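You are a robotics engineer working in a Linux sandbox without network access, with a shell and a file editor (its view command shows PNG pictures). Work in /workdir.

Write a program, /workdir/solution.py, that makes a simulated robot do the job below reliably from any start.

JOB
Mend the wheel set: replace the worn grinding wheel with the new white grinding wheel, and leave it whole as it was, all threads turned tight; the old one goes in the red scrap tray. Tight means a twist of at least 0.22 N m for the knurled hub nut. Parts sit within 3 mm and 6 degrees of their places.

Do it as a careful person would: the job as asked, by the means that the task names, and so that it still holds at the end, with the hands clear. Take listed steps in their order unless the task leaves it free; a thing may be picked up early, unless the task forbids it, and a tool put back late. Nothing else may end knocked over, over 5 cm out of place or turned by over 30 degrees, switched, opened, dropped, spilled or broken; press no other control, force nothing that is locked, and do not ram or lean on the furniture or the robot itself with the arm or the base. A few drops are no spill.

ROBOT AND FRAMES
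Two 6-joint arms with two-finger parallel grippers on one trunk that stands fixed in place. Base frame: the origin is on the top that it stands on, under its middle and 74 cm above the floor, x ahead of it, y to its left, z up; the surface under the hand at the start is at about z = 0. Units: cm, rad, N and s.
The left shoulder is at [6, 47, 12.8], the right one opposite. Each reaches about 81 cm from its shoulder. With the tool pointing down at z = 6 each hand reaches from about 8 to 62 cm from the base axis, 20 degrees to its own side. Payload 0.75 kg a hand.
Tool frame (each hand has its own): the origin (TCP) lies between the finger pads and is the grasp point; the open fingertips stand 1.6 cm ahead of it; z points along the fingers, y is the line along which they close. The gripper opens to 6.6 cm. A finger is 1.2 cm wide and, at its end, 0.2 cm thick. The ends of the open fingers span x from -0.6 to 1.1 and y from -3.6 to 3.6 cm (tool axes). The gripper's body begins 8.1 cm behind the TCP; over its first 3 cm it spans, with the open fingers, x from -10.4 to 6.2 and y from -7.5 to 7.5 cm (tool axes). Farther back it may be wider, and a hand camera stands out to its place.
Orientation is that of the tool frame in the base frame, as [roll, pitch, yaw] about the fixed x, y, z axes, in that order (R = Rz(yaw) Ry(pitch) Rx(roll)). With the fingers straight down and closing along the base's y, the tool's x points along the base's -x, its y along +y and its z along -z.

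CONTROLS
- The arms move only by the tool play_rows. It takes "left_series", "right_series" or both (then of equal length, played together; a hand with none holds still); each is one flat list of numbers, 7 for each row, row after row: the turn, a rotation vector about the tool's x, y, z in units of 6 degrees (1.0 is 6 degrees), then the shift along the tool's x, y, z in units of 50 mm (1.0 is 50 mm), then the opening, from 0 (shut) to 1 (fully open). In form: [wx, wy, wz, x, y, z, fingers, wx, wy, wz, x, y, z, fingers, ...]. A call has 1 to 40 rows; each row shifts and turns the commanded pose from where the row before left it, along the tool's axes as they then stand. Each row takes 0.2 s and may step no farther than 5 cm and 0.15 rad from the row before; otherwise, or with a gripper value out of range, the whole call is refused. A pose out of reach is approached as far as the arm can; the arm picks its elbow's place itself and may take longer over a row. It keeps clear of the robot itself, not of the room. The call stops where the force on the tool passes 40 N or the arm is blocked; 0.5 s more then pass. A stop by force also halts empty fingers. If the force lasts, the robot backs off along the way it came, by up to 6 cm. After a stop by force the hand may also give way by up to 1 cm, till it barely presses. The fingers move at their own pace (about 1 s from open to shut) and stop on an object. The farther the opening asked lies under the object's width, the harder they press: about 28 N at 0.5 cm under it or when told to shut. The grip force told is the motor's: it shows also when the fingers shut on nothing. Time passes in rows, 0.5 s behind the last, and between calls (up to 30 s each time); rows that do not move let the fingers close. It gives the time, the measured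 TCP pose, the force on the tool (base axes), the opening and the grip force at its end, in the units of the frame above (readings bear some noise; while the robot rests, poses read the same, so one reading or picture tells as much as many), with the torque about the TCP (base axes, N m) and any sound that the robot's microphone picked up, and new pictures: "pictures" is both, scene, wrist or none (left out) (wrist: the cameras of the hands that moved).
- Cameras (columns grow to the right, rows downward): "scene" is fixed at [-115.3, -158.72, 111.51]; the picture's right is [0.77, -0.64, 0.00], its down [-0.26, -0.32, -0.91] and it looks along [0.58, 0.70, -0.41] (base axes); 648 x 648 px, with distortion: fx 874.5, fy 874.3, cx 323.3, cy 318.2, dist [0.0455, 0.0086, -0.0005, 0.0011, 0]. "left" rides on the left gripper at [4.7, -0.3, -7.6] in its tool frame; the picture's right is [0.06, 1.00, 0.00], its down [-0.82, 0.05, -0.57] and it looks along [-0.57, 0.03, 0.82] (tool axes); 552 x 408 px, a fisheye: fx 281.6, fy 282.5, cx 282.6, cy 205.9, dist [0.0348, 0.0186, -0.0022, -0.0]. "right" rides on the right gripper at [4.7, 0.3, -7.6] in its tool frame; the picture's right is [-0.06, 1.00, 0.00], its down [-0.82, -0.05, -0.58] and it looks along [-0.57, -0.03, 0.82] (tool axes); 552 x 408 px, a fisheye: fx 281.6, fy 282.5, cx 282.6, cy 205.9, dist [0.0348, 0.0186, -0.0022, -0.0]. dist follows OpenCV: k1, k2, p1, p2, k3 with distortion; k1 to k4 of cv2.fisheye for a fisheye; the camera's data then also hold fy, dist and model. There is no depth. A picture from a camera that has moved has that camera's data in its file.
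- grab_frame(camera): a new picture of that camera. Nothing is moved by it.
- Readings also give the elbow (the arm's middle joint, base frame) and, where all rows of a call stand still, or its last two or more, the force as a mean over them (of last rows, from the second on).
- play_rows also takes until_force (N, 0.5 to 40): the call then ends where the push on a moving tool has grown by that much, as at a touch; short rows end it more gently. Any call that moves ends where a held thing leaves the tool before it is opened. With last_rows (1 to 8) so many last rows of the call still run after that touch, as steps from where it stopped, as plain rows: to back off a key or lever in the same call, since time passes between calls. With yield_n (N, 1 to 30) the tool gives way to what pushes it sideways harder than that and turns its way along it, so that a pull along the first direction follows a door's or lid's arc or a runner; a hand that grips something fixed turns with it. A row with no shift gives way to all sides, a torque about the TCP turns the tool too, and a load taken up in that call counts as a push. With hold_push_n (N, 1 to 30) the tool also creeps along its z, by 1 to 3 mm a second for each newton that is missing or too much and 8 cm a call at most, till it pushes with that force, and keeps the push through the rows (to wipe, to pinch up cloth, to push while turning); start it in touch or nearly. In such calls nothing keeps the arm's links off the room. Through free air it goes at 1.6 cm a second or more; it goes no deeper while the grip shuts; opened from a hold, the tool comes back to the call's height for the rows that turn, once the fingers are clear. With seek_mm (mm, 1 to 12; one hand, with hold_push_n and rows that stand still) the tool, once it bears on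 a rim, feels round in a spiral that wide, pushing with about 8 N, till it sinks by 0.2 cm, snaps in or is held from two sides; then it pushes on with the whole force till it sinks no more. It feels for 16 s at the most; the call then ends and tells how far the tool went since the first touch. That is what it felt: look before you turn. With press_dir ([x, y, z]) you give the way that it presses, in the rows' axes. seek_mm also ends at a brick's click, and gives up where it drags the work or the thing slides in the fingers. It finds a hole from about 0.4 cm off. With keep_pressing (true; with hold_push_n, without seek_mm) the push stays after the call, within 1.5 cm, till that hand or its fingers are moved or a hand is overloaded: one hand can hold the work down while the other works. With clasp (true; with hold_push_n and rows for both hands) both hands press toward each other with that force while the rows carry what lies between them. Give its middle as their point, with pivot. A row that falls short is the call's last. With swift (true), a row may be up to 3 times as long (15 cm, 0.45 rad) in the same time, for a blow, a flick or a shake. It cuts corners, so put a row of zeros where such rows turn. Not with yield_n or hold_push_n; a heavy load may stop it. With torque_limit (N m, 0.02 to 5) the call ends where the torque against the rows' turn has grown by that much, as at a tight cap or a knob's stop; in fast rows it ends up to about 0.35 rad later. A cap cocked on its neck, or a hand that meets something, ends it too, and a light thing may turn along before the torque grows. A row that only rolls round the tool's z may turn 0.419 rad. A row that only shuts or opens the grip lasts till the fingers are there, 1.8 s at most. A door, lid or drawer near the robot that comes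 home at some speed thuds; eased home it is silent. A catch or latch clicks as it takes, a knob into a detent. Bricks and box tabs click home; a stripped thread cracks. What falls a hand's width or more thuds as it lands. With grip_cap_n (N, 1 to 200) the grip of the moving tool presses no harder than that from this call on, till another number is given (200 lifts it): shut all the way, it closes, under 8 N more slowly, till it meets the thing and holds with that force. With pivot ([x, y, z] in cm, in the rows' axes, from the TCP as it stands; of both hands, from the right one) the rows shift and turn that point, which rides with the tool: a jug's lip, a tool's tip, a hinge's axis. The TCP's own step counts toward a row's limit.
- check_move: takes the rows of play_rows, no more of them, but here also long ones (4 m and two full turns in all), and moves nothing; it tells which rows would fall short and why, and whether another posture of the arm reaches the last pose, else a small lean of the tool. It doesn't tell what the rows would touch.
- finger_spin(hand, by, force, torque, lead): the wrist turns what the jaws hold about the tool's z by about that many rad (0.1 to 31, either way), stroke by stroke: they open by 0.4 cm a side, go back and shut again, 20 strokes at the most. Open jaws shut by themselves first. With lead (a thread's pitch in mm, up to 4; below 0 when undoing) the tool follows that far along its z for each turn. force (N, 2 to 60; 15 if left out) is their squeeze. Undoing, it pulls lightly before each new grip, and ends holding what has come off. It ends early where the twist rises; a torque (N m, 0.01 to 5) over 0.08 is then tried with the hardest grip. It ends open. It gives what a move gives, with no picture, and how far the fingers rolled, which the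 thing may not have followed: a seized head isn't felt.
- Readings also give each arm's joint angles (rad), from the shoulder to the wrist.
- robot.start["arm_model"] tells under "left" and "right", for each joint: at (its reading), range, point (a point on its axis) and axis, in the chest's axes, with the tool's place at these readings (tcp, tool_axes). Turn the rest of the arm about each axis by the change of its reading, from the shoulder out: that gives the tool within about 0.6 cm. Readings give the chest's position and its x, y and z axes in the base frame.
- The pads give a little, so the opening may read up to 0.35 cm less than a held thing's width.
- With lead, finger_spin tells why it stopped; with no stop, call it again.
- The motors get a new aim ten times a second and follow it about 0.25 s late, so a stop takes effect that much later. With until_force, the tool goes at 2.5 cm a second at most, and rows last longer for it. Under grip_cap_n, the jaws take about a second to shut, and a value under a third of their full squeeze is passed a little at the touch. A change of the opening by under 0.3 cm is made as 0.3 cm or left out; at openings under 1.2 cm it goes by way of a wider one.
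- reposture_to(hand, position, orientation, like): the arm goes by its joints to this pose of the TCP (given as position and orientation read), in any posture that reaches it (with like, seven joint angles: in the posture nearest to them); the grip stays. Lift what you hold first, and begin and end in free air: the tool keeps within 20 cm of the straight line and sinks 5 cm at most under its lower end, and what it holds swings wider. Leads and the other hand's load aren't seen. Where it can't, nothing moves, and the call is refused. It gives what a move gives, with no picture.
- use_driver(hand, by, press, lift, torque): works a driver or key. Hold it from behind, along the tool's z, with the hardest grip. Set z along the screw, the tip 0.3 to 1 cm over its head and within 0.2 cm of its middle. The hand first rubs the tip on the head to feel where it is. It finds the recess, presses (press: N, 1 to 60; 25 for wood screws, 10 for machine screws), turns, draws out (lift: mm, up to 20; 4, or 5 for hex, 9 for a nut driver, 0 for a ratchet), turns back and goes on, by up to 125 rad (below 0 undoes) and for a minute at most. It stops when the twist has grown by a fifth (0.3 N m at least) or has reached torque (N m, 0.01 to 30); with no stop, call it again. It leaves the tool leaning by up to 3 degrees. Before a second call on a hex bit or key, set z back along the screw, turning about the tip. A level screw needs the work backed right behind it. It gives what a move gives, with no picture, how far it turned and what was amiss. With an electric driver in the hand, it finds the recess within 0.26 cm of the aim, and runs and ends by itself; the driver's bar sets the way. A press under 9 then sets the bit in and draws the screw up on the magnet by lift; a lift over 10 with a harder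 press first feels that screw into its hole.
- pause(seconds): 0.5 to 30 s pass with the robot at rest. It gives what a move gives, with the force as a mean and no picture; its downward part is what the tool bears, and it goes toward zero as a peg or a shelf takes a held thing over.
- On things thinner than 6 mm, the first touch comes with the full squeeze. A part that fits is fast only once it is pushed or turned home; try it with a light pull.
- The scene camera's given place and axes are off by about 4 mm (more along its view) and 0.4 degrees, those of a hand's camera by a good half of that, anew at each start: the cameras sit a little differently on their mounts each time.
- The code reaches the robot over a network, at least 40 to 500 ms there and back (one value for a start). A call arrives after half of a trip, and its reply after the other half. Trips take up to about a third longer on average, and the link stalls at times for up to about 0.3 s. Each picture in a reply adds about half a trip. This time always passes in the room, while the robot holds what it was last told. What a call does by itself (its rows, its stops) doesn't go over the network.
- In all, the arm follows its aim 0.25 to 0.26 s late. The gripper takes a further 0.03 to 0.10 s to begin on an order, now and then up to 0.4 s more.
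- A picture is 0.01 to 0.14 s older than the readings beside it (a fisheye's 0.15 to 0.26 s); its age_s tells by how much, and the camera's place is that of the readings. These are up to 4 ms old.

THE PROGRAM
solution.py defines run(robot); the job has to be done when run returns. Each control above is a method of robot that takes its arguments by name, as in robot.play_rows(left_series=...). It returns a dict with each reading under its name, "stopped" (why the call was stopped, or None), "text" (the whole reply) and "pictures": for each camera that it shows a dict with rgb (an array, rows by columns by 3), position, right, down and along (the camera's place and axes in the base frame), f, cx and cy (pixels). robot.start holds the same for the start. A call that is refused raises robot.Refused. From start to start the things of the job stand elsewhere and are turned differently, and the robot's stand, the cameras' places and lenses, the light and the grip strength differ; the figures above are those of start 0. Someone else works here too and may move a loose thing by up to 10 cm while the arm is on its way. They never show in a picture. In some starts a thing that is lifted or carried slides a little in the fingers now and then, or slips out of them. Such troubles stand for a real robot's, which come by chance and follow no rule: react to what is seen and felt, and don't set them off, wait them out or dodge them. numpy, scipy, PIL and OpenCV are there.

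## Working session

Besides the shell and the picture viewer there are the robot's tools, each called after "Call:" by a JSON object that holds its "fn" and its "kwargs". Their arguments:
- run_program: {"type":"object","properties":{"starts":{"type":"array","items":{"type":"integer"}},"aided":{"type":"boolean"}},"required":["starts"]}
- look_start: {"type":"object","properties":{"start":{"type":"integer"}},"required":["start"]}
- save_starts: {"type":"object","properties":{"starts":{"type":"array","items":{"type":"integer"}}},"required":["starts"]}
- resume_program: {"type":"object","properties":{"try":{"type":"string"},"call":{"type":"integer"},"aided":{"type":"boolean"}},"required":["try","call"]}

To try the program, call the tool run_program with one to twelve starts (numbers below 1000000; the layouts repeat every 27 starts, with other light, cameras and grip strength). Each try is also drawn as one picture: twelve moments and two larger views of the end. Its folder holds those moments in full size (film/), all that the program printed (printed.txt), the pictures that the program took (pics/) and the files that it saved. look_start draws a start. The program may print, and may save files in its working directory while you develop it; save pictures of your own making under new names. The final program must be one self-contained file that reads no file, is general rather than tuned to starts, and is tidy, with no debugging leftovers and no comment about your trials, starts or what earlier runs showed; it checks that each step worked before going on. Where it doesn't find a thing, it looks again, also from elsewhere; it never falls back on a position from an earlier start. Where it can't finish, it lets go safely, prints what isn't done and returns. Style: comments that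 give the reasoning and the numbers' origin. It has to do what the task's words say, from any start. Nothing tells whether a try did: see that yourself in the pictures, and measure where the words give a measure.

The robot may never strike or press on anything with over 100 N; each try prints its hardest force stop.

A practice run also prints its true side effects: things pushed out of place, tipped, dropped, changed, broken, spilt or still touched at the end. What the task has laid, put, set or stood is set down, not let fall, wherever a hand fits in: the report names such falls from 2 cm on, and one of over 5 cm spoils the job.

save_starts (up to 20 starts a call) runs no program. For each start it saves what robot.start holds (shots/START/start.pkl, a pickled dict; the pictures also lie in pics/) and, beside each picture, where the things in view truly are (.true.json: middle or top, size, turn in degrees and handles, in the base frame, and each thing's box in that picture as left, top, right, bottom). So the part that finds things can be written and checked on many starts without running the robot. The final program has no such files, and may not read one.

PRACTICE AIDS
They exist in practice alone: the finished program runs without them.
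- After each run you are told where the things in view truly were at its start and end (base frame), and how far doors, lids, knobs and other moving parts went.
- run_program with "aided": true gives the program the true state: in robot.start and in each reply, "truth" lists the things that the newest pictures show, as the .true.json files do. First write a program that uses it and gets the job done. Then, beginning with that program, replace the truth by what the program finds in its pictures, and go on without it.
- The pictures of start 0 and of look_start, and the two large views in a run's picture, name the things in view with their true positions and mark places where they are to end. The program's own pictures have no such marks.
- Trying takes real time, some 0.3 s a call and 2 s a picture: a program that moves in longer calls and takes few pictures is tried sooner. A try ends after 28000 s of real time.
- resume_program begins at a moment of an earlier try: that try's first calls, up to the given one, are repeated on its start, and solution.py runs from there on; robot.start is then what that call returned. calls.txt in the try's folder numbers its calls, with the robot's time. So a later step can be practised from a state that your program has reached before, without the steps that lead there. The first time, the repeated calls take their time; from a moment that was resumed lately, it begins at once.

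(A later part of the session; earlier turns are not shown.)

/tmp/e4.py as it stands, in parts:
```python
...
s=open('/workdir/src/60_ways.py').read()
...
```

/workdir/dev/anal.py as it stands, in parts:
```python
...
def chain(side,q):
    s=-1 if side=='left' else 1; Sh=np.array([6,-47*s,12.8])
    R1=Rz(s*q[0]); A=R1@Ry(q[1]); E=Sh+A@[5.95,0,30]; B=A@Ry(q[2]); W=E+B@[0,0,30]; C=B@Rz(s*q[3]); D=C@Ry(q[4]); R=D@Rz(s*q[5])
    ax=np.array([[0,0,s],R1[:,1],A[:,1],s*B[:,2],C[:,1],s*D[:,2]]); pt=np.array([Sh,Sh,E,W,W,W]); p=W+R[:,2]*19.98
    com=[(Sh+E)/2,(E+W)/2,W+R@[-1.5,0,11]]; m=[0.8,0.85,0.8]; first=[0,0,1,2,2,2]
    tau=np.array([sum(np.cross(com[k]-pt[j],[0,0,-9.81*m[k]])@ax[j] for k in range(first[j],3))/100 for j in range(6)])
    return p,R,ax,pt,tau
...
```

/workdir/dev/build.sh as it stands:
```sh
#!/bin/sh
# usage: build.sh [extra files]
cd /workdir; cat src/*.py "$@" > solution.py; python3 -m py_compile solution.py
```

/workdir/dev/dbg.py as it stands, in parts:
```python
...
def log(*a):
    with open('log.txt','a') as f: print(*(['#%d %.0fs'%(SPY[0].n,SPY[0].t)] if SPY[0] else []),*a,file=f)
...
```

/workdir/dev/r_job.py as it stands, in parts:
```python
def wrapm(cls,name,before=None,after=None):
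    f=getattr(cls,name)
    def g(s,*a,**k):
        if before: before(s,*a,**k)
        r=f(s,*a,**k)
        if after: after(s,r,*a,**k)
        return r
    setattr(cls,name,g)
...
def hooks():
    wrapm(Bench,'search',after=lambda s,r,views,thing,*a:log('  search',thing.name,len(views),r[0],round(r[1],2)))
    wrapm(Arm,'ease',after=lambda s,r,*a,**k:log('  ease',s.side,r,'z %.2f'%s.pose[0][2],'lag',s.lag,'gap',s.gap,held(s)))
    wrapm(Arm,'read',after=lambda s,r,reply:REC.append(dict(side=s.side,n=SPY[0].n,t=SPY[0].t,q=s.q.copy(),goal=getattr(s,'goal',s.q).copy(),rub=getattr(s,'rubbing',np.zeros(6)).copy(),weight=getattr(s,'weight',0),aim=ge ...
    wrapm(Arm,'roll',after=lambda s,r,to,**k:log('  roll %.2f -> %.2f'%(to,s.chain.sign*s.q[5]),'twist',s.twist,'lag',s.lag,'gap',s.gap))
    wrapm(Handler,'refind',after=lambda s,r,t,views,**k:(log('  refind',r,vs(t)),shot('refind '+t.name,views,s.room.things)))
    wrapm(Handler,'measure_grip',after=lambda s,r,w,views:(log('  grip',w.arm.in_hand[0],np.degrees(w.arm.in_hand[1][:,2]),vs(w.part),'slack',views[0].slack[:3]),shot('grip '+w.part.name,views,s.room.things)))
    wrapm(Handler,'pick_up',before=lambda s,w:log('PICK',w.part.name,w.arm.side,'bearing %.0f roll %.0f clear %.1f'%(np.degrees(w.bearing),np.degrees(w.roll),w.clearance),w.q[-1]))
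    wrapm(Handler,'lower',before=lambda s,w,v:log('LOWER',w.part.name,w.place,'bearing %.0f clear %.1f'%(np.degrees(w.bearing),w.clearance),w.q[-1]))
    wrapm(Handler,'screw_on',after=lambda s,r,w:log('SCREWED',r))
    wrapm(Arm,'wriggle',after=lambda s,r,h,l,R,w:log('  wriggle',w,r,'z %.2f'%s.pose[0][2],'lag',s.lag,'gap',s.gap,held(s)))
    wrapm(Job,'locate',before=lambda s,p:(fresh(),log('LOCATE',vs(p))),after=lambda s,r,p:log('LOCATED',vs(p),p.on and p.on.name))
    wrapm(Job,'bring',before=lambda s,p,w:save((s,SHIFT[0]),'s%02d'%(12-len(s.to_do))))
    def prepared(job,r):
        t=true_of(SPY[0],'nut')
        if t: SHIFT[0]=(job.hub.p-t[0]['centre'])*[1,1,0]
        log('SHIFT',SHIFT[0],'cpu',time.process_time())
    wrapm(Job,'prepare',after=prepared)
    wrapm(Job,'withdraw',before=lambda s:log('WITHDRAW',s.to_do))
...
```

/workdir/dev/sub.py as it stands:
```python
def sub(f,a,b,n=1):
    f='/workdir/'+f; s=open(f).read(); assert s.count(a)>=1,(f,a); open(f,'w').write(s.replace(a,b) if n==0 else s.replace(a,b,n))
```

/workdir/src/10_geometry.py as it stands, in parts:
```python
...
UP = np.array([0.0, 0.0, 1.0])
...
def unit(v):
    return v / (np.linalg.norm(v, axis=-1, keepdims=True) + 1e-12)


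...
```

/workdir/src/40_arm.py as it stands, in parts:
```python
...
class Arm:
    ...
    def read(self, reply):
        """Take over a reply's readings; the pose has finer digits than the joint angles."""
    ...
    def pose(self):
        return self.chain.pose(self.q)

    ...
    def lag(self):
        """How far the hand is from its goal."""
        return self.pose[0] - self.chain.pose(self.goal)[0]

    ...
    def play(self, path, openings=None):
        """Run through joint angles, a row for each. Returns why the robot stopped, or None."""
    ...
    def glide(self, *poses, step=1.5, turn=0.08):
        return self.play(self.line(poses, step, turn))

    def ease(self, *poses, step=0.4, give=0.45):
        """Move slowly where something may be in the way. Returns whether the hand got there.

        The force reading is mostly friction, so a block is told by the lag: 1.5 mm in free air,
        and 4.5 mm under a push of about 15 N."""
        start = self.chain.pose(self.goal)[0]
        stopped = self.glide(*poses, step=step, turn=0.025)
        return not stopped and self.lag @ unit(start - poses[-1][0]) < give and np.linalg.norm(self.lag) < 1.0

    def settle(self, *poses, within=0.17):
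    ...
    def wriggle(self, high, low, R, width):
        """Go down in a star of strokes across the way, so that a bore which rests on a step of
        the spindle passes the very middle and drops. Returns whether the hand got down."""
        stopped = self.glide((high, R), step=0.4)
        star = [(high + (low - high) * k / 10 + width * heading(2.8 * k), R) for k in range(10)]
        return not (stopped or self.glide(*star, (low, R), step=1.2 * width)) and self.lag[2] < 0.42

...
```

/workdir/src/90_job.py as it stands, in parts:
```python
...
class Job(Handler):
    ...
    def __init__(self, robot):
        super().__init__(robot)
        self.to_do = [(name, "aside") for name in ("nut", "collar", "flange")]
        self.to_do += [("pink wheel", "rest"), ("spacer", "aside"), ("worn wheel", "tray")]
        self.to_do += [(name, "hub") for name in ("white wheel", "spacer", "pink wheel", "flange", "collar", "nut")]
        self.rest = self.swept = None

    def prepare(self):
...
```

```bash
cd /workdir; export OMP_NUM_THREADS=1 OPENBLAS_NUM_THREADS=1
python3 - <<'E'
exec(open('dev/sub.py').read())
sub('src/40_arm.py','''    def ease(self, *poses, step=0.4, give=0.45):
        """Move slowly where something may be in the way. Returns whether the hand got there.

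        The force reading is mostly friction, so a block is told by the lag: 1.5 mm in free air,
        and 4.5 mm under a push of about 15 N."""
        start = self.chain.pose(self.goal)[0]
        stopped = self.glide(*poses, step=step, turn=0.025)
        return not stopped and self.lag @ unit(start - poses[-1][0]) < give and np.linalg.norm(self.lag) < 1.0
''','''    def gets_there(self, back, give):
        """Whether the hand is at its goal, with less than `give` cm of lag in the direction `back`.

        The force reading is mostly friction, so a block is told by the lag. Friction too can hold
        the hand back by 5 mm, but unlike an obstacle it gives way when that much more is asked."""
        if self.lag @ back > give and np.linalg.norm(self.lag) < 1.0:
            trim, self.trim = self.trim, self.trim + 0.8 * (self.goal - self.q)
            if self.play([self.goal] * 2):
                return False
            self.trim = trim
        return self.lag @ back < give and np.linalg.norm(self.lag) < 1.0

    def ease(self, *poses, step=0.4, give=0.45):
        """Move slowly where something may be in the way. Returns whether the hand got there."""
        back = unit(self.chain.pose(self.goal)[0] - poses[-1][0])
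        return not self.glide(*poses, step=step, turn=0.025) and self.gets_there(back, give)
''')
sub('src/40_arm.py','''step=1.2 * width)) and self.lag[2] < 0.42''','''step=1.2 * width)) and self.gets_there(UP, 0.42)''')
sub('src/90_job.py','''        self.rest = self.swept = None
''','''        self.rest = self.swept = None  # where the pink wheel waits, and the room that the wheels' moves need
        self.origin = None  # where the part in the fingers came from
''')
sub('dev/r_job.py',"    wrapm(Handler,'screw_on'","    wrapm(Arm,'gets_there',before=lambda s,b,g:s.lag@b>g and log('  nudge',s.lag))\n    wrapm(Handler,'screw_on'")
E
sh dev/build.sh dev/dbg.py dev/r_job.py
```

```text
(no output)
```

Call:
{"fn": "run_program", "kwargs": {"starts": [1,6,9,19], "aided": true}}

```text
start 1: the program ran to its end; ended at 1187 s after 590 calls; force stops 6, the hardest at 49 N; side effects: none; picture: runs/028_start1/film.png
truly, at the start (base frame, cm): white grinding wheel middle [30.0, -16.8, 4.1], turned 140.0 degrees; pink grinding wheel middle [12.0, 2.5, 11.4], turned 90.0 degrees; steel flange middle [12.0, 2.5, 12.8], turned 90.0 degrees; brass thrust collar middle [12.0, 2.5, 14.4], turned 90.0 degrees; knurled hub nut middle [12.0, 2.5, 16.2], turned 90.0 degrees; worn grinding wheel middle [12.0, 2.5, 7.6], turned 90.0 degrees; scrap top [23.3, 24.1, 0.4], turned 102.0 degrees; wheel rest middle [30.0, -16.8, 2.3], turned 115.0 degrees; red scrap tray middle [23.3, 24.1, 1.5], turned 102.0 degrees; wheel rest middle [11.0, -28.5, 2.3], turned 90.0 degrees; wheel rest middle [-3.0, -13.5, 2.3], turned 90.0 degrees
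truly, at the end (base frame, cm): white grinding wheel middle [12.0, 2.4, 7.6], turned -180.0 degrees; pink grinding wheel middle [12.0, 2.5, 11.4], turned 172.0 degrees; steel flange middle [12.0, 2.5, 12.8], turned 66.0 degrees; brass thrust collar middle [12.1, -12.3, 0.8], turned 30.0 degrees; knurled hub nut middle [25.9, -3.6, 1.0], turned -64.0 degrees; worn grinding wheel middle [21.0, 22.8, 1.1], turned 171.0 degrees; scrap top [23.1, 24.0, 0.4], turned 102.0 degrees; red scrap tray middle [23.1, 24.0, 1.5], turned 102.0 degrees; wheel rest middle [11.0, -28.5, 2.3], turned 90.0 degrees; wheel rest middle [30.0, -16.8, 2.3], turned 115.0 degrees
Trying again, since the left arm cannot reach a pose.
Trying again, since the right hand met something.
Trying again, since the pink wheel does not show in the fingers.
Trying again, since the pink wheel does not show in the fingers.
Trying again, since the pink wheel does not show in the fingers.
Trying again, since the pink wheel does not show in the fingers.
Trying again, since the flange is not in the fingers.
Trying again, since the fingers did not get round the flange.
Trying again, since the fingers did not get round the collar.
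Trying again, since the fingers did not get round the collar.
Trying again, since the fingers did not get round the collar.
Trying again, since the fingers did not get round the collar.
Trying again, since the fingers did not get round the collar.
Trying again, since the fingers did not get round the collar.
Trying again, since the fingers did not get round the collar.
Trying again, since the fingers did not get round the collar.

start 6: the program ran to its end; ended at 608 s after 338 calls; force stops 0; side effects: none; picture: runs/028_start6/film.png
truly, at the start (base frame, cm): white grinding wheel middle [0.8, 21.0, 4.1], turned -90.0 degrees; pink grinding wheel middle [18.0, 7.5, 11.4], turned -90.0 degrees; steel flange middle [18.0, 7.5, 12.8], turned -90.0 degrees; brass thrust collar middle [18.0, 7.5, 14.4], turned -90.0 degrees; knurled hub nut middle [18.0, 7.5, 16.2], turned -90.0 degrees; worn grinding wheel middle [18.0, 7.5, 7.6], turned -90.0 degrees; scrap top [19.8, -19.7, 0.4], turned -66.0 degrees; wheel rest middle [33.0, 23.5, 2.3], turned -90.0 degrees; wheel rest middle [19.0, 38.5, 2.3], turned -90.0 degrees; leaflet middle [54.8, 10.8, 13.3], turned -91.0 degrees; safety goggles middle [58.0, -36.5, 3.7], turned -110.0 degrees; wheel rest middle [0.8, 21.0, 2.3], turned -115.0 degrees; red scrap tray middle [19.8, -19.7, 1.5], turned -66.0 degrees
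truly, at the end (base frame, cm): white grinding wheel middle [1.0, 21.4, 4.1], turned -90.0 degrees; green wheel spacer middle [34.1, 9.5, 4.4], turned -75.0 degrees; pink grinding wheel middle [33.0, 23.9, 4.1], turned -91.0 degrees; steel flange middle [34.1, 9.6, 2.3], turned -59.0 degrees; brass thrust collar middle [34.0, 9.6, 0.8], turned -60.0 degrees; knurled hub nut middle [31.9, 1.5, 1.0], turned 89.0 degrees; worn grinding wheel middle [16.5, -20.5, 1.1], turned -148.0 degrees; scrap top [19.3, -19.8, 0.4], turned -66.0 degrees; wheel rest middle [19.0, 38.5, 2.3], turned -90.0 degrees; wheel rest middle [33.0, 23.5, 2.3], turned -90.0 degrees; safety goggles middle [58.0, -36.5, 3.7], turned -110.0 degrees; red scrap tray middle [19.3, -19.8, 1.5], turned -66.0 degrees; work gloves middle [58.3, 50.3, 1.3], turned -78.0 degrees
Trying again, since the robot will not let its hand go to the white wheel that way.
Trying again, since the white wheel does not show in the fingers.
Trying again, since the white wheel does not show in the fingers.
Trying again, since the white wheel does not show in the fingers.
Trying again, since the white wheel does not show in the fingers.
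Trying again, since the white wheel does not show in the fingers.
Trying again, since the white wheel does not show in the fingers.
Trying again, since the white wheel does not show in the fingers.

start 9: the program ran to its end; ended at 1078 s after 608 calls; force stops 0; side effects: none; picture: runs/028_start9/film.png
truly, at the start (base frame, cm): white grinding wheel middle [2.1, 17.8, 4.1], turned -65.0 degrees; green wheel spacer middle [18.0, 2.5, 9.5], turned -90.0 degrees; pink grinding wheel middle [18.0, 2.5, 11.4], turned -90.0 degrees; steel flange middle [18.0, 2.5, 12.8], turned -90.0 degrees; brass thrust collar middle [18.0, 2.5, 14.4], turned -90.0 degrees; knurled hub nut middle [18.0, 2.5, 16.2], turned -90.0 degrees; worn grinding wheel middle [18.0, 2.5, 7.6], turned -90.0 degrees; scrap top [20.5, -19.2, 0.4], turned -91.0 degrees; wheel rest middle [33.0, 18.5, 2.3], turned -90.0 degrees; red scrap tray middle [20.5, -19.2, 1.5], turned -91.0 degrees; leaflet middle [52.1, -5.4, 13.3], turned -85.0 degrees; wheel rest middle [19.0, 33.5, 2.3], turned -90.0 degrees; wheel rest middle [2.1, 17.8, 2.3], turned -90.0 degrees
truly, at the end (base frame, cm): white grinding wheel middle [18.0, 2.6, 7.6], turned 1.0 degrees; green wheel spacer middle [18.0, 2.5, 9.5], turned -90.0 degrees; pink grinding wheel middle [17.9, 2.5, 11.4], turned -113.0 degrees; steel flange middle [18.0, 2.5, 12.8], turned 14.0 degrees; brass thrust collar middle [18.0, 2.5, 14.4], turned -119.0 degrees; knurled hub nut middle [31.9, 8.3, 1.0], turned 95.0 degrees; worn grinding wheel middle [20.7, -20.0, 1.1], turned -99.0 degrees; scrap top [20.5, -19.2, 0.4], turned -91.0 degrees; wheel rest middle [19.0, 33.5, 2.3], turned -90.0 degrees; safety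 goggles middle [58.0, -41.5, 3.7], turned -110.0 degrees; wheel rest middle [33.1, 18.6, 2.3], turned -90.0 degrees; red scrap tray middle [20.5, -19.2, 1.5], turned -91.0 degrees; work gloves middle [58.2, 45.3, 1.3], turned -78.0 degrees
Trying again, since the white wheel does not show in the fingers.
Trying again, since the white wheel does not show in the fingers.
Trying again, since the white wheel does not show in the fingers.
Trying again, since the pink wheel does not show in the fingers.
Trying again, since the pink wheel does not show in the fingers.
Trying again, since the fingers did not get round the collar.
Trying again, since the collar is not in the fingers.
Trying again, since the fingers did not get round the nut.
Trying again, since the fingers did not get round the nut.
Trying again, since the fingers did not get round the nut.
Trying again, since the fingers did not get round the nut.
Trying again, since the fingers did not get round the nut.
Trying again, since the fingers did not get round the nut.
Trying again, since the fingers did not get round the nut.
Trying again, since the fingers did not get round the nut.

start 19: the program ran to its end; ended at 874 s after 408 calls; force stops 2, the hardest at 40 N; side effects: none; picture: runs/028_start19/film.png
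truly, at the start (base frame, cm): white grinding wheel middle [15.7, -15.6, 4.1], turned 99.0 degrees; pink grinding wheel middle [12.0, 2.5, 11.4], turned 90.0 degrees; steel flange middle [12.0, 2.5, 12.8], turned 90.0 degrees; brass thrust collar middle [12.0, 2.5, 14.4], turned 90.0 degrees; knurled hub nut middle [12.0, 2.5, 16.2], turned 90.0 degrees; worn grinding wheel middle [12.0, 2.5, 7.6], turned 90.0 degrees; scrap top [8.4, 23.1, 0.4], turned 103.0 degrees; red scrap tray middle [8.4, 23.1, 1.5], turned 103.0 degrees; wheel rest middle [11.0, -28.5, 2.3], turned 90.0 degrees
truly, at the end (base frame, cm): white grinding wheel middle [12.0, 2.5, 7.6], turned 112.0 degrees; green wheel spacer middle [12.0, 2.5, 9.5], turned 106.0 degrees; pink grinding wheel middle [10.6, -28.5, 4.1], turned 124.0 degrees; steel flange middle [-9.7, -21.7, 0.8], turned 150.0 degrees; brass thrust collar middle [0.0, -23.7, 0.8], turned 45.0 degrees; knurled hub nut middle [-6.0, 14.6, 1.0], turned -141.0 degrees; worn grinding wheel middle [9.1, 23.6, 1.1], turned 84.0 degrees; scrap top [8.4, 23.1, 0.4], turned 103.0 degrees; wheel rest middle [10.9, -28.5, 2.3], turned 90.0 degrees; red scrap tray middle [8.4, 23.1, 1.5], turned 103.0 degrees
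Trying again, since the robot will not let its hand carry the pink wheel that way.
Trying again, since the white wheel does not show in the fingers.
Trying again, since the left arm was stopped: stopped (left hand): the force on the tool passed its limit at 40 N (the readings are from after the stop); the commanded pose is now the measured one.
Trying again, since the pink wheel does not show in the fingers.
Trying again, since the pink wheel does not show in the fingers.
Trying again, since the pink wheel does not show in the fingers.
Trying again, since the pink wheel does not show in the fingers.
Trying again, since the pink wheel does not show in the fingers.
Trying again, since the pink wheel does not show in the fingers.
Trying again, since the pink wheel does not show in the fingers.
```

```bash
cd /workdir; grep -v "ease.*True\|roll \|check_move\|TRUTH wheel rest" runs/028_start1/log.txt | cut -c1-230 | sed -n 1,230p
```

```text
#5 8s   search pink wheel 1 [11.67  2.54 10.7   0.  ] 0.78
#50 103s   search leaflet 12 [-9.86  1.79 -0.    3.18] 0.92
#50 103s   search tray 12 [23.7  24.78  0.    1.77] 0.85
#50 103s   search white wheel 12 [ 30.02 -16.66   3.4    0.  ] 0.79
#50 103s   search rest 12 [ 10.87 -28.26   0.     0.  ] 0.9
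#50 103s   search rest 12 [ -3.03 -13.13   0.     0.  ] 0.85
#50 103s   search rest 12 [ 37.35 -17.95   0.     0.  ] 0.58
#50 103s SHIFT [ 0.04  0.21 -0.  ] cpu 38.020884548
#50 103s saved s00
#96 229s   grip [-0.31 -0.19  2.09] [ 15.34   5.69 -54.91] nut [26.08 -3.64  5.98] err [-0.01 -0.08  1.14] tilt 16.2/5 true [26.0, -3.5, 5.8] slack [-0.02  0.02 -0.13]
#96 229s LOWER nut [26.04 -3.29  0.  ] bearing 120 clear 2.2 [1.19 0.73 0.94 0.01 1.48 0.12]
#96 229s PRINT Trying again, since the left arm cannot reach a pose.
#100 235s   grip [-0.05  0.04  3.32] [ -4.01   2.62 -57.1 ] nut [26.07 -3.11  4.63] err [ 0.11  0.07 -0.07] tilt 5.0/5 true [26.0, -3.4, 5.7] slack [-0.01  0.01 -0.01]
#100 235s LOWER nut [26.04 -3.29  0.  ] bearing 150 clear 1.5 [1.19 0.73 0.94 0.01 1.48 0.64]
#101 235s       TRUTH knurled hub nut [26.1 -3.5  5.8] -> [25.9 -3.6  2.4] 3
#102 238s       TRUTH knurled hub nut [25.9 -3.6  2.4] -> [25.9 -3.6  1.1] 3
#106 245s   search nut 1 [25.92 -3.27  0.    0.  ] 0.95
#106 245s   refind True nut [26.   -3.28 -0.  ] err [ 0.06  0.11 -0.  ] tilt 0.0/0 true [25.9, -3.6, 1.0]
#106 245s saved s01
#120 271s   grip [-0.09 -0.02  1.99] [  0.   -0.  -57.3] collar [ 12.2  -13.43   6.08] err [ 0.06 -0.04 -0.17] tilt 0.2/0 true [12.1, -13.6, 7.0] slack [ 0.   -0.02 -0.03]
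#120 271s LOWER collar [ 12.04 -13.29   0.  ] bearing 120 clear 2.5 [ 1.41  0.06  2.   -0.05  1.08  2.43]
#121 271s       TRUTH brass thrust collar [ 12.1 -13.6   7. ] -> [ 11.9 -13.7   2. ] 0
#122 274s       TRUTH brass thrust collar [ 11.9 -13.7   2. ] -> [ 11.9 -13.6   0.8] 0
#126 281s   search collar 1 [ 11.97 -13.36   0.     0.  ] 0.99
#126 281s   refind True collar [ 12.01 -13.42  -0.  ] err [ 0.07 -0.03 -0.05] tilt 0.0/0 true [11.9, -13.6, 0.8]
#126 281s saved s02
#142 308s   grip [-0.09 -0.05  2.23] [  0.   -0.  -57.3] flange [28.08  4.62  5.64] err [0.04 0.02 0.04] tilt 0.5/1 true [28.0, 4.4, 6.4] slack [ 0.06  0.   -0.05]
#142 308s LOWER flange [28.04  4.71  0.  ] bearing 225 clear 2.5 [ 1.19  0.84  0.75 -0.05  1.56  0.37]
#143 308s       TRUTH steel flange [27.9  4.4  6.6] -> [27.8  4.3  1.8] 0
#145 313s       TRUTH steel flange [27.8  4.3  1.8] -> [27.9  4.6  2.1] 0
#146 314s       TRUTH steel flange [27.9  4.6  2.1] -> [27.8  4.6  0.8] 0
#150 320s   search flange 1 [28.03  4.69  0.    0.  ] 0.91
#150 320s   refind True flange [28.01  4.68 -0.  ] err [ 0.17 -0.12 -0.  ] tilt 0.0/0 true [27.8, 4.6, 0.8]
#150 320s saved s03
#167 354s   search pink wheel 1 [ 11.35 -28.44  14.36   0.  ] 0.88
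#167 354s   grip [0.1  0.62 5.76] [  0.06 -57.29   0.71] pink wheel [ 11.5  -28.46  14.4 ] err [ 0.03 -0.08  0.03] tilt 14.4/14 true [11.3, -28.5, 15.0] slack [ 0.08 -0.04 -0.02]
#167 354s   search rest 1 [ 11.  -28.9  -0.    0. ] 0.92
#167 354s   refind True rest [ 11.06 -28.34  -0.  ] err [ 0.02 -0.05 -0.  ] tilt 0.0/0 true [11.0, -28.5, 2.3]
#167 354s LOWER pink wheel [ 11.06 -28.34   3.4 ] bearing 322 clear 2.5 [ 0.04 -0.05  2.28  0.64  1.93  2.12]
#169 359s    play_rows  ["right hand out of reach, approached as far as the arm can: row 1 (row 1: the arm would meet the robot's body; short by 0.3 cm and 0.0 rad)"]
#169 359s PRINT Trying again, since the right hand met something.
#178 376s   search pink wheel 1 [ 11.28 -28.47  14.74   0.  ] 0.87
#178 376s   grip [0.17 0.59 5.77] [  0.31 -57.29   0.77] pink wheel [ 11.36 -28.24  14.76] err [ 0.07 -0.03 -0.  ] tilt 13.8/13 true [11.1, -28.4, 15.4] slack [-0.01 -0.02 -0.01]
#178 376s   search rest 1 [ 11.05 -27.9   -0.     0.  ] 0.96
#178 376s   refind True rest [ 11.07 -28.34  -0.  ] err [ 0.03 -0.05 -0.  ] tilt 0.0/0 true [11.0, -28.5, 2.3]
#178 376s LOWER pink wheel [ 11.07 -28.34   3.4 ] bearing 352 clear 1.2 [0.43 0.21 1.94 0.54 2.07 2.08]
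#181 381s       TRUTH pink grinding wheel [ 11.1 -28.6   5.9] -> [ 10.9 -28.7   4.7] 13
#182 382s       TRUTH pink grinding wheel [ 10.9 -28.7   4.7] -> [ 11.2 -28.7   4.1] 0
#186 393s   search pink wheel 1 [ 11.19 -28.47   3.4    0.  ] 0.96
#186 393s   refind True pink wheel [ 11.25 -28.43   3.4 ] err [ 0.01  0.06 -0.05] tilt 0.0/0 true [11.2, -28.7, 4.1]
#186 393s saved s04
#203 427s   grip [ 0.12 -0.06  2.6 ] [ -0.    0.  -57.3] spacer [ 6.19 22.74  6.34] err [-0.05  0.03 -0.01] tilt 0.1/0 true [6.2, 22.5, 7.6] slack [-0.01  0.06 -0.07]
#203 427s LOWER spacer [ 6.04 22.71  0.  ] bearing 0 clear 2.2 [ 1.56 -0.26  2.33  0.01  1.08 -1.6 ]
#204 427s       TRUTH green wheel spacer [ 6.2 22.5  7.6] -> [ 6.  22.4  2.6] 0
#205 430s       TRUTH green wheel spacer [ 6.  22.4  2.6] -> [ 6.  22.4  1.3] 0
#209 437s   search spacer 1 [ 5.83 22.42  0.    0.  ] 0.97
#209 437s   refind True spacer [ 5.97 22.57  0.  ] err [-0.07 -0.04 -0.05] tilt 0.0/0 true [6.0, 22.4, 1.3]
#209 437s saved s05
#226 476s   search worn wheel 1 [22.42 23.45 13.87  0.  ] 0.75
#226 476s   grip [0.06 0.58 5.37] [ -1.8  -57.26   0.94] worn wheel [22.41 23.61 13.91] err [-0.27 -0.22  0.38] tilt 28.7/28 true [22.9, 23.8, 14.1] slack [0.   0.02 0.02]
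#226 476s   search tray 1 [23.11 24.34 -0.   -0.01] 0.95
#226 476s   refind True tray [23.4  24.34 -0.  ] err [ 0.06  0.03 -0.  ] tilt 0.0/0 true [23.3, 24.1, 1.5]
#226 476s LOWER worn wheel [23.4  24.34  0.4 ] bearing 210 clear 2.5 [ 1.69  0.06  1.89 -0.64  1.75 -2.44]
#228 480s       TRUTH worn grinding wheel [23.3 23.9  5.4] -> [23.3 23.9  4.4] 27
#229 482s       TRUTH worn grinding wheel [23.3 23.9  4.4] -> [22.7 23.7  3. ] 16
#230 484s       TRUTH worn grinding wheel [22.7 23.7  3. ] -> [21.2 23.   2.4] 11
#231 488s       TRUTH worn grinding wheel [21.2 23.   2.4] -> [21.  22.8  1.1] 0
#233 492s   search worn wheel 1 [20.9  22.78  0.4   0.  ] 0.88
#233 492s   refind True worn wheel [20.9  22.78  0.4 ] err [-0.14 -0.23 -0.05] tilt 0.0/0 true [21.0, 22.8, 1.1]
#233 492s saved s06
#237 502s   search white wheel 1 [ 30.23 -16.45   3.4    0.  ] 0.83
#237 502s   refind True white wheel [ 30.11 -16.58   3.4 ] err [ 0.07  0.01 -0.05] tilt 0.0/0 true [30.0, -16.8, 4.1]
#245 514s       TRUTH white grinding wheel [ 30.  -16.8   4.1] -> [ 30.1 -16.5   4.6] 13
#255 538s   search white wheel 1 [11.87  3.91 18.92  0.  ] 0.81
#255 538s   grip [-0.02 -0.64  6.62] [-0.03 57.29  0.71] white wheel [11.76  3.71 18.92] err [-0.08 -0.    0.07] tilt 0.2/0 true [11.8, 3.5, 19.5] slack [-0.04 -0.03  0.01]
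#255 538s LOWER white wheel [12.04  2.71  6.9 ] bearing 300 clear 2.4 [ 0.85  0.09  2.19  1.59  1.2  -0.7 ]
#261 551s   wriggle 0.3 True z 16.60 lag [0.05 0.05 0.09] gap 1.29 true [ 0.1  0.1 16.5] tilt 0
#263 557s   wriggle 0.3 True z 14.51 lag [-0.01 -0.02  0.05] gap 1.29 true [ 0.   0.  14.5] tilt 0
#269 570s   search white wheel 1 [11.98  2.71  6.9   0.  ] 0.87
#269 570s   refind True white wheel [12.06  2.65  6.9 ] err [ 0.02  0.04 -0.05] tilt 0.0/0 true [12.0, 2.4, 7.6]
#269 570s saved s07
#273 578s   search spacer 1 [ 5.82 22.42  0.    0.  ] 0.96
#273 578s   refind True spacer [ 6.08 22.57  0.  ] err [ 0.04 -0.04 -0.05] tilt 0.0/0 true [6.0, 22.4, 1.3]
#280 588s       TRUTH green wheel spacer [ 6.  22.4  1.3] -> [ 6.  22.5  2.3] 0
#281 590s       TRUTH green wheel spacer [ 6.  22.5  2.3] -> [ 6.1 22.4  4.6] 0
#286 600s   grip [-0.16 -0.08  2.53] [  0.    0.  -57.3] spacer [11.91  2.9  18.2 ] err [-0.12  0.08 -0.15] tilt 0.3/0 true [12.0, 2.6, 19.6] slack [-0.02  0.03 -0.03]
#286 600s LOWER spacer [12.04  2.71  8.2 ] bearing 0 clear 2.5 [ 1.43  0.31  1.21  0.01  1.62 -1.73]
#292 614s   wriggle 0.3 True z 18.47 lag [-0.06 -0.15 -0.01] gap 5.66 true [ 0.1 -0.2 17.3] tilt 0
#294 620s   wriggle 0.3 True z 16.57 lag [-0.12  0.03  0.13] gap 5.66 true [ 0.   0.  15.4] tilt 1
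#299 630s   search spacer 1 [12.32  2.59  8.2   0.  ] 0.76
#299 630s   refind True spacer [12.02  2.73  8.2 ] err [-0.02  0.02 -0.05] tilt 0.0/0 true [12.0, 2.5, 9.5]
#299 630s saved s08
#303 638s   search pink wheel 1 [ 11.19 -28.49   3.4    0.  ] 0.85
#303 638s   refind True pink wheel [ 11.35 -28.59   3.4 ] err [ 0.11 -0.1  -0.05] tilt 0.0/0 true [11.2, -28.7, 4.1]
#308 646s       TRUTH pink grinding wheel [ 11.2 -28.7   4.1] -> [ 10.9 -28.5   4.6] 13
#318 671s   search pink wheel 1 [12.3   4.81 18.63  0.  ] 0.66
#318 671s   grip [-0.6  -0.55  7.04] [-2.25 57.21  2.14] pink wheel [12.16  4.25 18.72] err [0.33 0.77 0.27] tilt 2.8/0 true [11.8, 3.3, 19.1] slack [-0.01  0.04 -0.03]
#318 671s LOWER pink wheel [12.04  2.71 10.7 ] bearing 300 clear 2.5 [ 0.85  0.09  2.19  1.59  1.2  -0.7 ]
#324 684s   nudge [0.3  0.23 0.59]
#325 685s   wriggle 0.3 False z 16.70 lag [0.22 0.18 0.49] gap 1.29 true [ 0.  -0.5 17. ] tilt 4
#327 692s   nudge [0.27 0.21 0.55]
#328 693s   wriggle 0.5 False z 16.71 lag [0.2  0.17 0.5 ] gap 1.29 true [ 0.1 -0.5 17. ] tilt 4
#332 698s   search pink wheel 1 None 0.0
#332 698s PRINT Trying again, since the pink wheel does not show in the fingers.
#341 716s   search pink wheel 1 [11.5   6.29 18.16  0.  ] 0.5
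#341 716s PRINT Trying again, since the pink wheel does not show in the fingers.
#352 744s   search pink wheel 1 [12.66  5.25 18.13  0.  ] 0.55
#352 744s PRINT Trying again, since the pink wheel does not show in the fingers.
#361 768s   search pink wheel 1 [11.11  4.94 18.28  0.  ] 0.58
#361 768s PRINT Trying again, since the pink wheel does not show in the fingers.
#369 785s   search pink wheel 1 [10.59  4.13 18.31  0.  ] 0.61
#369 785s   grip [-0.22 -0.62  6.6 ] [-0.36 57.29  0.47] pink wheel [11.67  3.24 18.33] err [-0.07  0.03  0.18] tilt 0.4/1 true [11.7, 3.0, 18.8] slack [-0.02  0.02  0.09]
#369 785s LOWER pink wheel [12.04  2.71 10.7 ] bearing 338 clear 0.4 [ 0.86  0.65  1.28  1.23  1.8  -0.43]
#375 798s   wriggle 0.3 True z 16.65 lag [-0.01 -0.02  0.14] gap 1.29 true [ 0.   0.  16.6] tilt 0
#377 805s   wriggle 0.3 True z 14.65 lag [0.   0.   0.18] gap 1.29 true [ 0.   0.  14.6] tilt 0
#383 815s   search pink wheel 1 [11.98  2.65 10.7   0.  ] 0.86
#383 815s   refind True pink wheel [12.05  2.65 10.7 ] err [ 0.02 -0.06 -0.05] tilt 0.0/0 true [12.0, 2.5, 11.4]
#383 815s saved s09
#388 824s   search flange 1 [28.07  4.8  -0.    0.  ] 0.89
#388 824s   refind True flange [28.01  4.76 -0.  ] err [ 0.17 -0.05 -0.  ] tilt 0.0/0 true [27.8, 4.6, 0.8]
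#394 832s       TRUTH steel flange [27.8  4.6  0.8] -> [27.8  4.7  1.4] 1
#395 834s       TRUTH steel flange [27.8  4.7  1.4] -> [27.8  4.7  3.7] 1
#396 836s       TRUTH steel flange [27.8  4.7  3.7] -> [27.3  5.1  0.8] 0
#396 838s    play_rows stopped in row 5 (left hand): the held thing left the tool; the commanded pose is now the measured one []
#396 838s   ease left False z 6.81 lag [0. 0. 0.] gap 0.0 true [15.3  2.6  0.8] tilt 0
#398 841s PRINT Trying again, since the flange is not in the fingers.
#399 841s LOCATE flange [28.02  4.71  4.91] err [ 0.68 -0.6   4.91] tilt 0.1/0 true [27.3, 5.1, 0.8]
#406 851s   search flange 2 [27.26  5.29  0.    0.  ] 0.93
#406 851s   search flange 2 [11.31  2.13 14.6   0.  ] 0.72
#406 851s   search flange 2 [27.09 19.13  1.7   0.  ] 0.85
#406 851s   search flange 2 None 0.0
#406 851s   search flange 2 [ 9.72  6.95 12.    0.  ] 0.54
#406 851s   search flange 2 [ 10.62 -14.81   1.5    0.  ] 0.0
#406 851s   search flange 2 [25.59 -3.54  2.    0.  ] 0.43
#406 851s   search flange 2 [27.   20.69  0.4   0.  ] 0.8
#406 851s   search flange 2 None 0.0
#406 851s   search flange 2 [ 29.48 -15.45   3.4    0.  ] 0.77
#406 851s   search flange 2 [  9.68 -29.73   3.4    0.  ] 0.0
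#406 851s   search flange 2 [ -4.34 -14.68   3.4    0.  ] 0.0
#406 851s   search flange 2 [27.3   5.33  0.    0.  ] 0.93
#406 851s   refind True flange [27.32  5.27 -0.  ] err [-0.01 -0.04 -0.  ] tilt 0.0/0 true [27.3, 5.1, 0.8]
#406 851s LOCATED flange [27.32  5.27 -0.  ] err [-0.01 -0.04 -0.  ] tilt 0.0/0 true [27.3, 5.1, 0.8] None
#409 859s   search flange 1 [27.5  5.3 -0.   0. ] 0.91
#409 859s   refind True flange [27.43  5.32 -0.  ] err [ 0.09  0.01 -0.  ] tilt 0.0/0 true [27.3, 5.1, 0.8]
#415 868s   nudge [0.18 0.19 0.99]
#415 868s   ease right False z 3.27 lag [0.18 0.19 0.99] gap 2.77 
#416 871s PRINT Trying again, since the fingers did not get round the flange.
#417 871s LOCATE flange [27.43  5.32 -0.  ] err [ 0.09 -0.09 -0.  ] tilt 0.0/0 true [27.3, 5.2, 0.8]
#424 882s   search flange 2 [27.29  5.41  0.    0.  ] 0.91
#424 882s   search flange 2 [11.66  3.59 16.65  0.  ] 0.51
#424 882s   search flange 2 [20.62 18.47  1.7   0.  ] 0.78
#424 882s   search flange 2 None 0.0
#424 882s   search flange 2 [ 5.48 -1.38 12.    0.  ] 0.83
#424 882s   search flange 2 [ 12.97 -11.62   1.5    0.  ] 0.54
#424 882s   search flange 2 [25.91 -2.39  2.    0.  ] 0.41
#424 882s   search flange 2 [20.22 18.33  0.4   0.  ] 0.81
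#424 882s   search flange 2 None 0.0
#424 882s   search flange 2 [ 28.64 -18.02   3.4    0.  ] 0.0
#424 882s   search flange 2 [ 11.88 -25.99   3.4    0.  ] 0.79
#424 882s   search flange 2 [ -1.76 -11.74   3.4    0.  ] 0.86
#424 882s   search flange 2 [27.37  5.4   0.    0.  ] 0.91
#424 882s   refind True flange [27.44  5.47 -0.  ] err [ 0.1   0.06 -0.  ] tilt 0.0/0 true [27.3, 5.2, 0.8]
#424 882s LOCATED flange [27.44  5.47 -0.  ] err [ 0.1   0.06 -0.  ] tilt 0.0/0 true [27.3, 5.2, 0.8] None
#427 889s   search flange 1 [27.54  5.39 -0.    0.  ] 0.93
#427 889s   refind True flange [27.44  5.44 -0.  ] err [ 0.1   0.03 -0.  ] tilt 0.0/0 true [27.3, 5.2, 0.8]
#433 897s       TRUTH steel flange [27.3  5.1  0.8] -> [27.2  5.4  1.5] 1
#434 899s       TRUTH steel flange [27.2  5.4  1.5] -> [27.2  5.4  3.7] 1
#439 908s   grip [0.13 0.05 1.96] [  0.   -0.  -57.3] flange [11.93  2.83 17.78] err [-0.01  0.02 -0.02] tilt 0.4/0 true [11.9, 2.6, 18.6] slack [ 0.03  0.   -0.07]
#439 908s LOWER flange [12.04  2.71 12.  ] bearing 120 clear 2.5 [1.43 0.31 1.24 0.01 1.6  0.36]
#445 923s   wriggle 0.3 True z 17.93 lag [ 0.05 -0.21  0.01] gap 5.66 true [ 0.  -0.2 16.8] tilt 1
#447 930s   wriggle 0.3 True z 15.82 lag [ 0.04 -0.05 -0.04] gap 5.66 true [ 0.  -0.1 14.7] tilt 1
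#452 936s   search flange 1 [12.13  2.5  12.    0.  ] 0.98
#452 936s   refind True flange [12.02  2.68 12.  ] err [-0.02 -0.03 -0.  ] tilt 0.0/0 true [12.0, 2.5, 12.8]
#452 936s saved s10
#456 945s   search collar 1 [ 11.98 -13.51  -0.     0.  ] 0.99
#456 945s   refind True collar [ 11.98 -13.44  -0.  ] err [ 0.04 -0.05 -0.05] tilt 0.0/0 true [11.9, -13.6, 0.8]
#459 950s   nudge [0.03 0.14 0.78]
#460 951s    play_rows stopped in row 2 (right hand): the force on the tool passed its limit at 45 N (the readings are from after the stop); the commanded pose is now the measured one ['stops so far: 1, the hardest at 45 N']
#460 951s   ease right False z 3.05 lag [0. 0. 0.] gap 2.74 
#461 954s    play_rows  ['stops so far: 1, the hardest at 45 N']
#461 954s PRINT Trying again, since the fingers did not get round the collar.
#462 954s LOCATE collar [ 11.98 -13.44  -0.  ] err [ 0.04 -0.15 -0.05] tilt 0.0/0 true [11.9, -13.5, 0.8]
#463 956s    reposture_to  ['stops so far: 1, the hardest at 45 N']
#464 958s    play_rows  ['stops so far: 1, the hardest at 45 N']
#466 960s    reposture_to  ['stops so far: 1, the hardest at 45 N']
#467 963s    reposture_to  ['stops so far: 1, the hardest at 45 N']
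#468 964s    play_rows  ['stops so far: 1, the hardest at 45 N']
#469 964s   search collar 2 [ 12.07 -13.18   0.     0.  ] 0.81
#469 964s   search collar 2 [12.04  2.6  14.6   0.  ] 0.2
#469 964s   search collar 2 [20.27 17.3   1.7   0.  ] 0.21
#469 964s   search collar 2 None 0.0
#469 964s   search collar 2 [16.81 -3.01 12.    0.  ] 0.47
#469 964s   search collar 2 None 0.0
#469 964s   search collar 2 [25.32 -4.77  2.    0.  ] 0.07
#469 964s   search collar 2 [19.93 17.51  0.4   0.  ] 0.2
#469 964s   search collar 2 [16.15 -3.55  8.2   0.  ] 0.51
#469 964s   search collar 2 [ 29.49 -15.32   3.4    0.  ] 0.14
#469 964s   search collar 2 [ 11.5  -26.96   3.4    0.  ] 0.15
#469 964s   search collar 2 [ -4.49 -11.93   3.4    0.  ] 0.22
#469 964s   search collar 2 [ 12.12 -13.23   0.     0.  ] 0.81
#469 964s   refind True collar [ 11.97 -13.34  -0.  ] err [ 0.03 -0.05 -0.05] tilt 0.0/0 true [11.9, -13.5, 0.8]
#469 964s LOCATED collar [ 11.97 -13.34  -0.  ] err [ 0.03 -0.05 -0.05] tilt 0.0/0 true [11.9, -13.5, 0.8] None
#470 971s    reposture_to  ['stops so far: 1, the hardest at 45 N']
#471 973s    reposture_to  ['stops so far: 1, the hardest at 45 N']
#472 975s    play_rows  ['stops so far: 1, the hardest at 45 N']
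#473 975s   search collar 1 [ 12.08 -13.38  -0.     0.  ] 0.94
#473 975s   refind True collar [ 12.01 -13.41  -0.  ] err [ 0.07 -0.12 -0.05] tilt 0.0/0 true [11.9, -13.5, 0.8]
#475 978s    play_rows  ['stops so far: 1, the hardest at 45 N']
#476 980s    play_rows  ['stops so far: 1, the hardest at 45 N']
#476 980s   nudge [0.08 0.12 0.79]
#477 981s    play_rows stopped in row 2 (right hand): the force on the tool passed its limit at 49 N (the readings are from after the stop); the commanded pose is now the measured one ['stops so far: 2, the hardest at 49 N']
#477 981s   ease right False z 3.06 lag [0. 0. 0.] gap 2.77 
#478 983s    play_rows  ['stops so far: 2, the hardest at 49 N']
#478 983s PRINT Trying again, since the fingers did not get round the collar.
#479 983s LOCATE collar [ 12.01 -13.41  -0.  ] err [ 0.07 -0.22 -0.05] tilt 0.0/0 true [11.9, -13.4, 0.8]
#480 986s    reposture_to  ['stops so far: 2, the hardest at 49 N']
#481 987s    play_rows  ['stops so far: 2, the hardest at 49 N']
#483 991s    reposture_to  ['stops so far: 2, the hardest at 49 N']
#484 993s    reposture_to  ['stops so far: 2, the hardest at 49 N']
#485 994s    play_rows  ['stops so far: 2, the hardest at 49 N']
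#486 994s   search collar 2 [ 12.13 -13.17   0.     0.  ] 0.86
#486 994s   search collar 2 [11.84  2.12 14.6   0.  ] 0.22
#486 994s   search collar 2 [25.6 17.8  1.7  0. ] 0.23
#486 994s   search collar 2 None 0.0
#486 994s   search collar 2 [16.59 -2.98 12.    0.  ] 0.41
#486 994s   search collar 2 None 0.0
#486 994s   search collar 2 [25.48 -4.19  2.    0.  ] 0.11
#486 994s   search collar 2 [25.91 18.92  0.4   0.  ] 0.23
#486 994s   search collar 2 [14.78 -3.61  8.2   0.  ] 0.51
#486 994s   search collar 2 [ 29.77 -15.09   3.4    0.  ] 0.16
```

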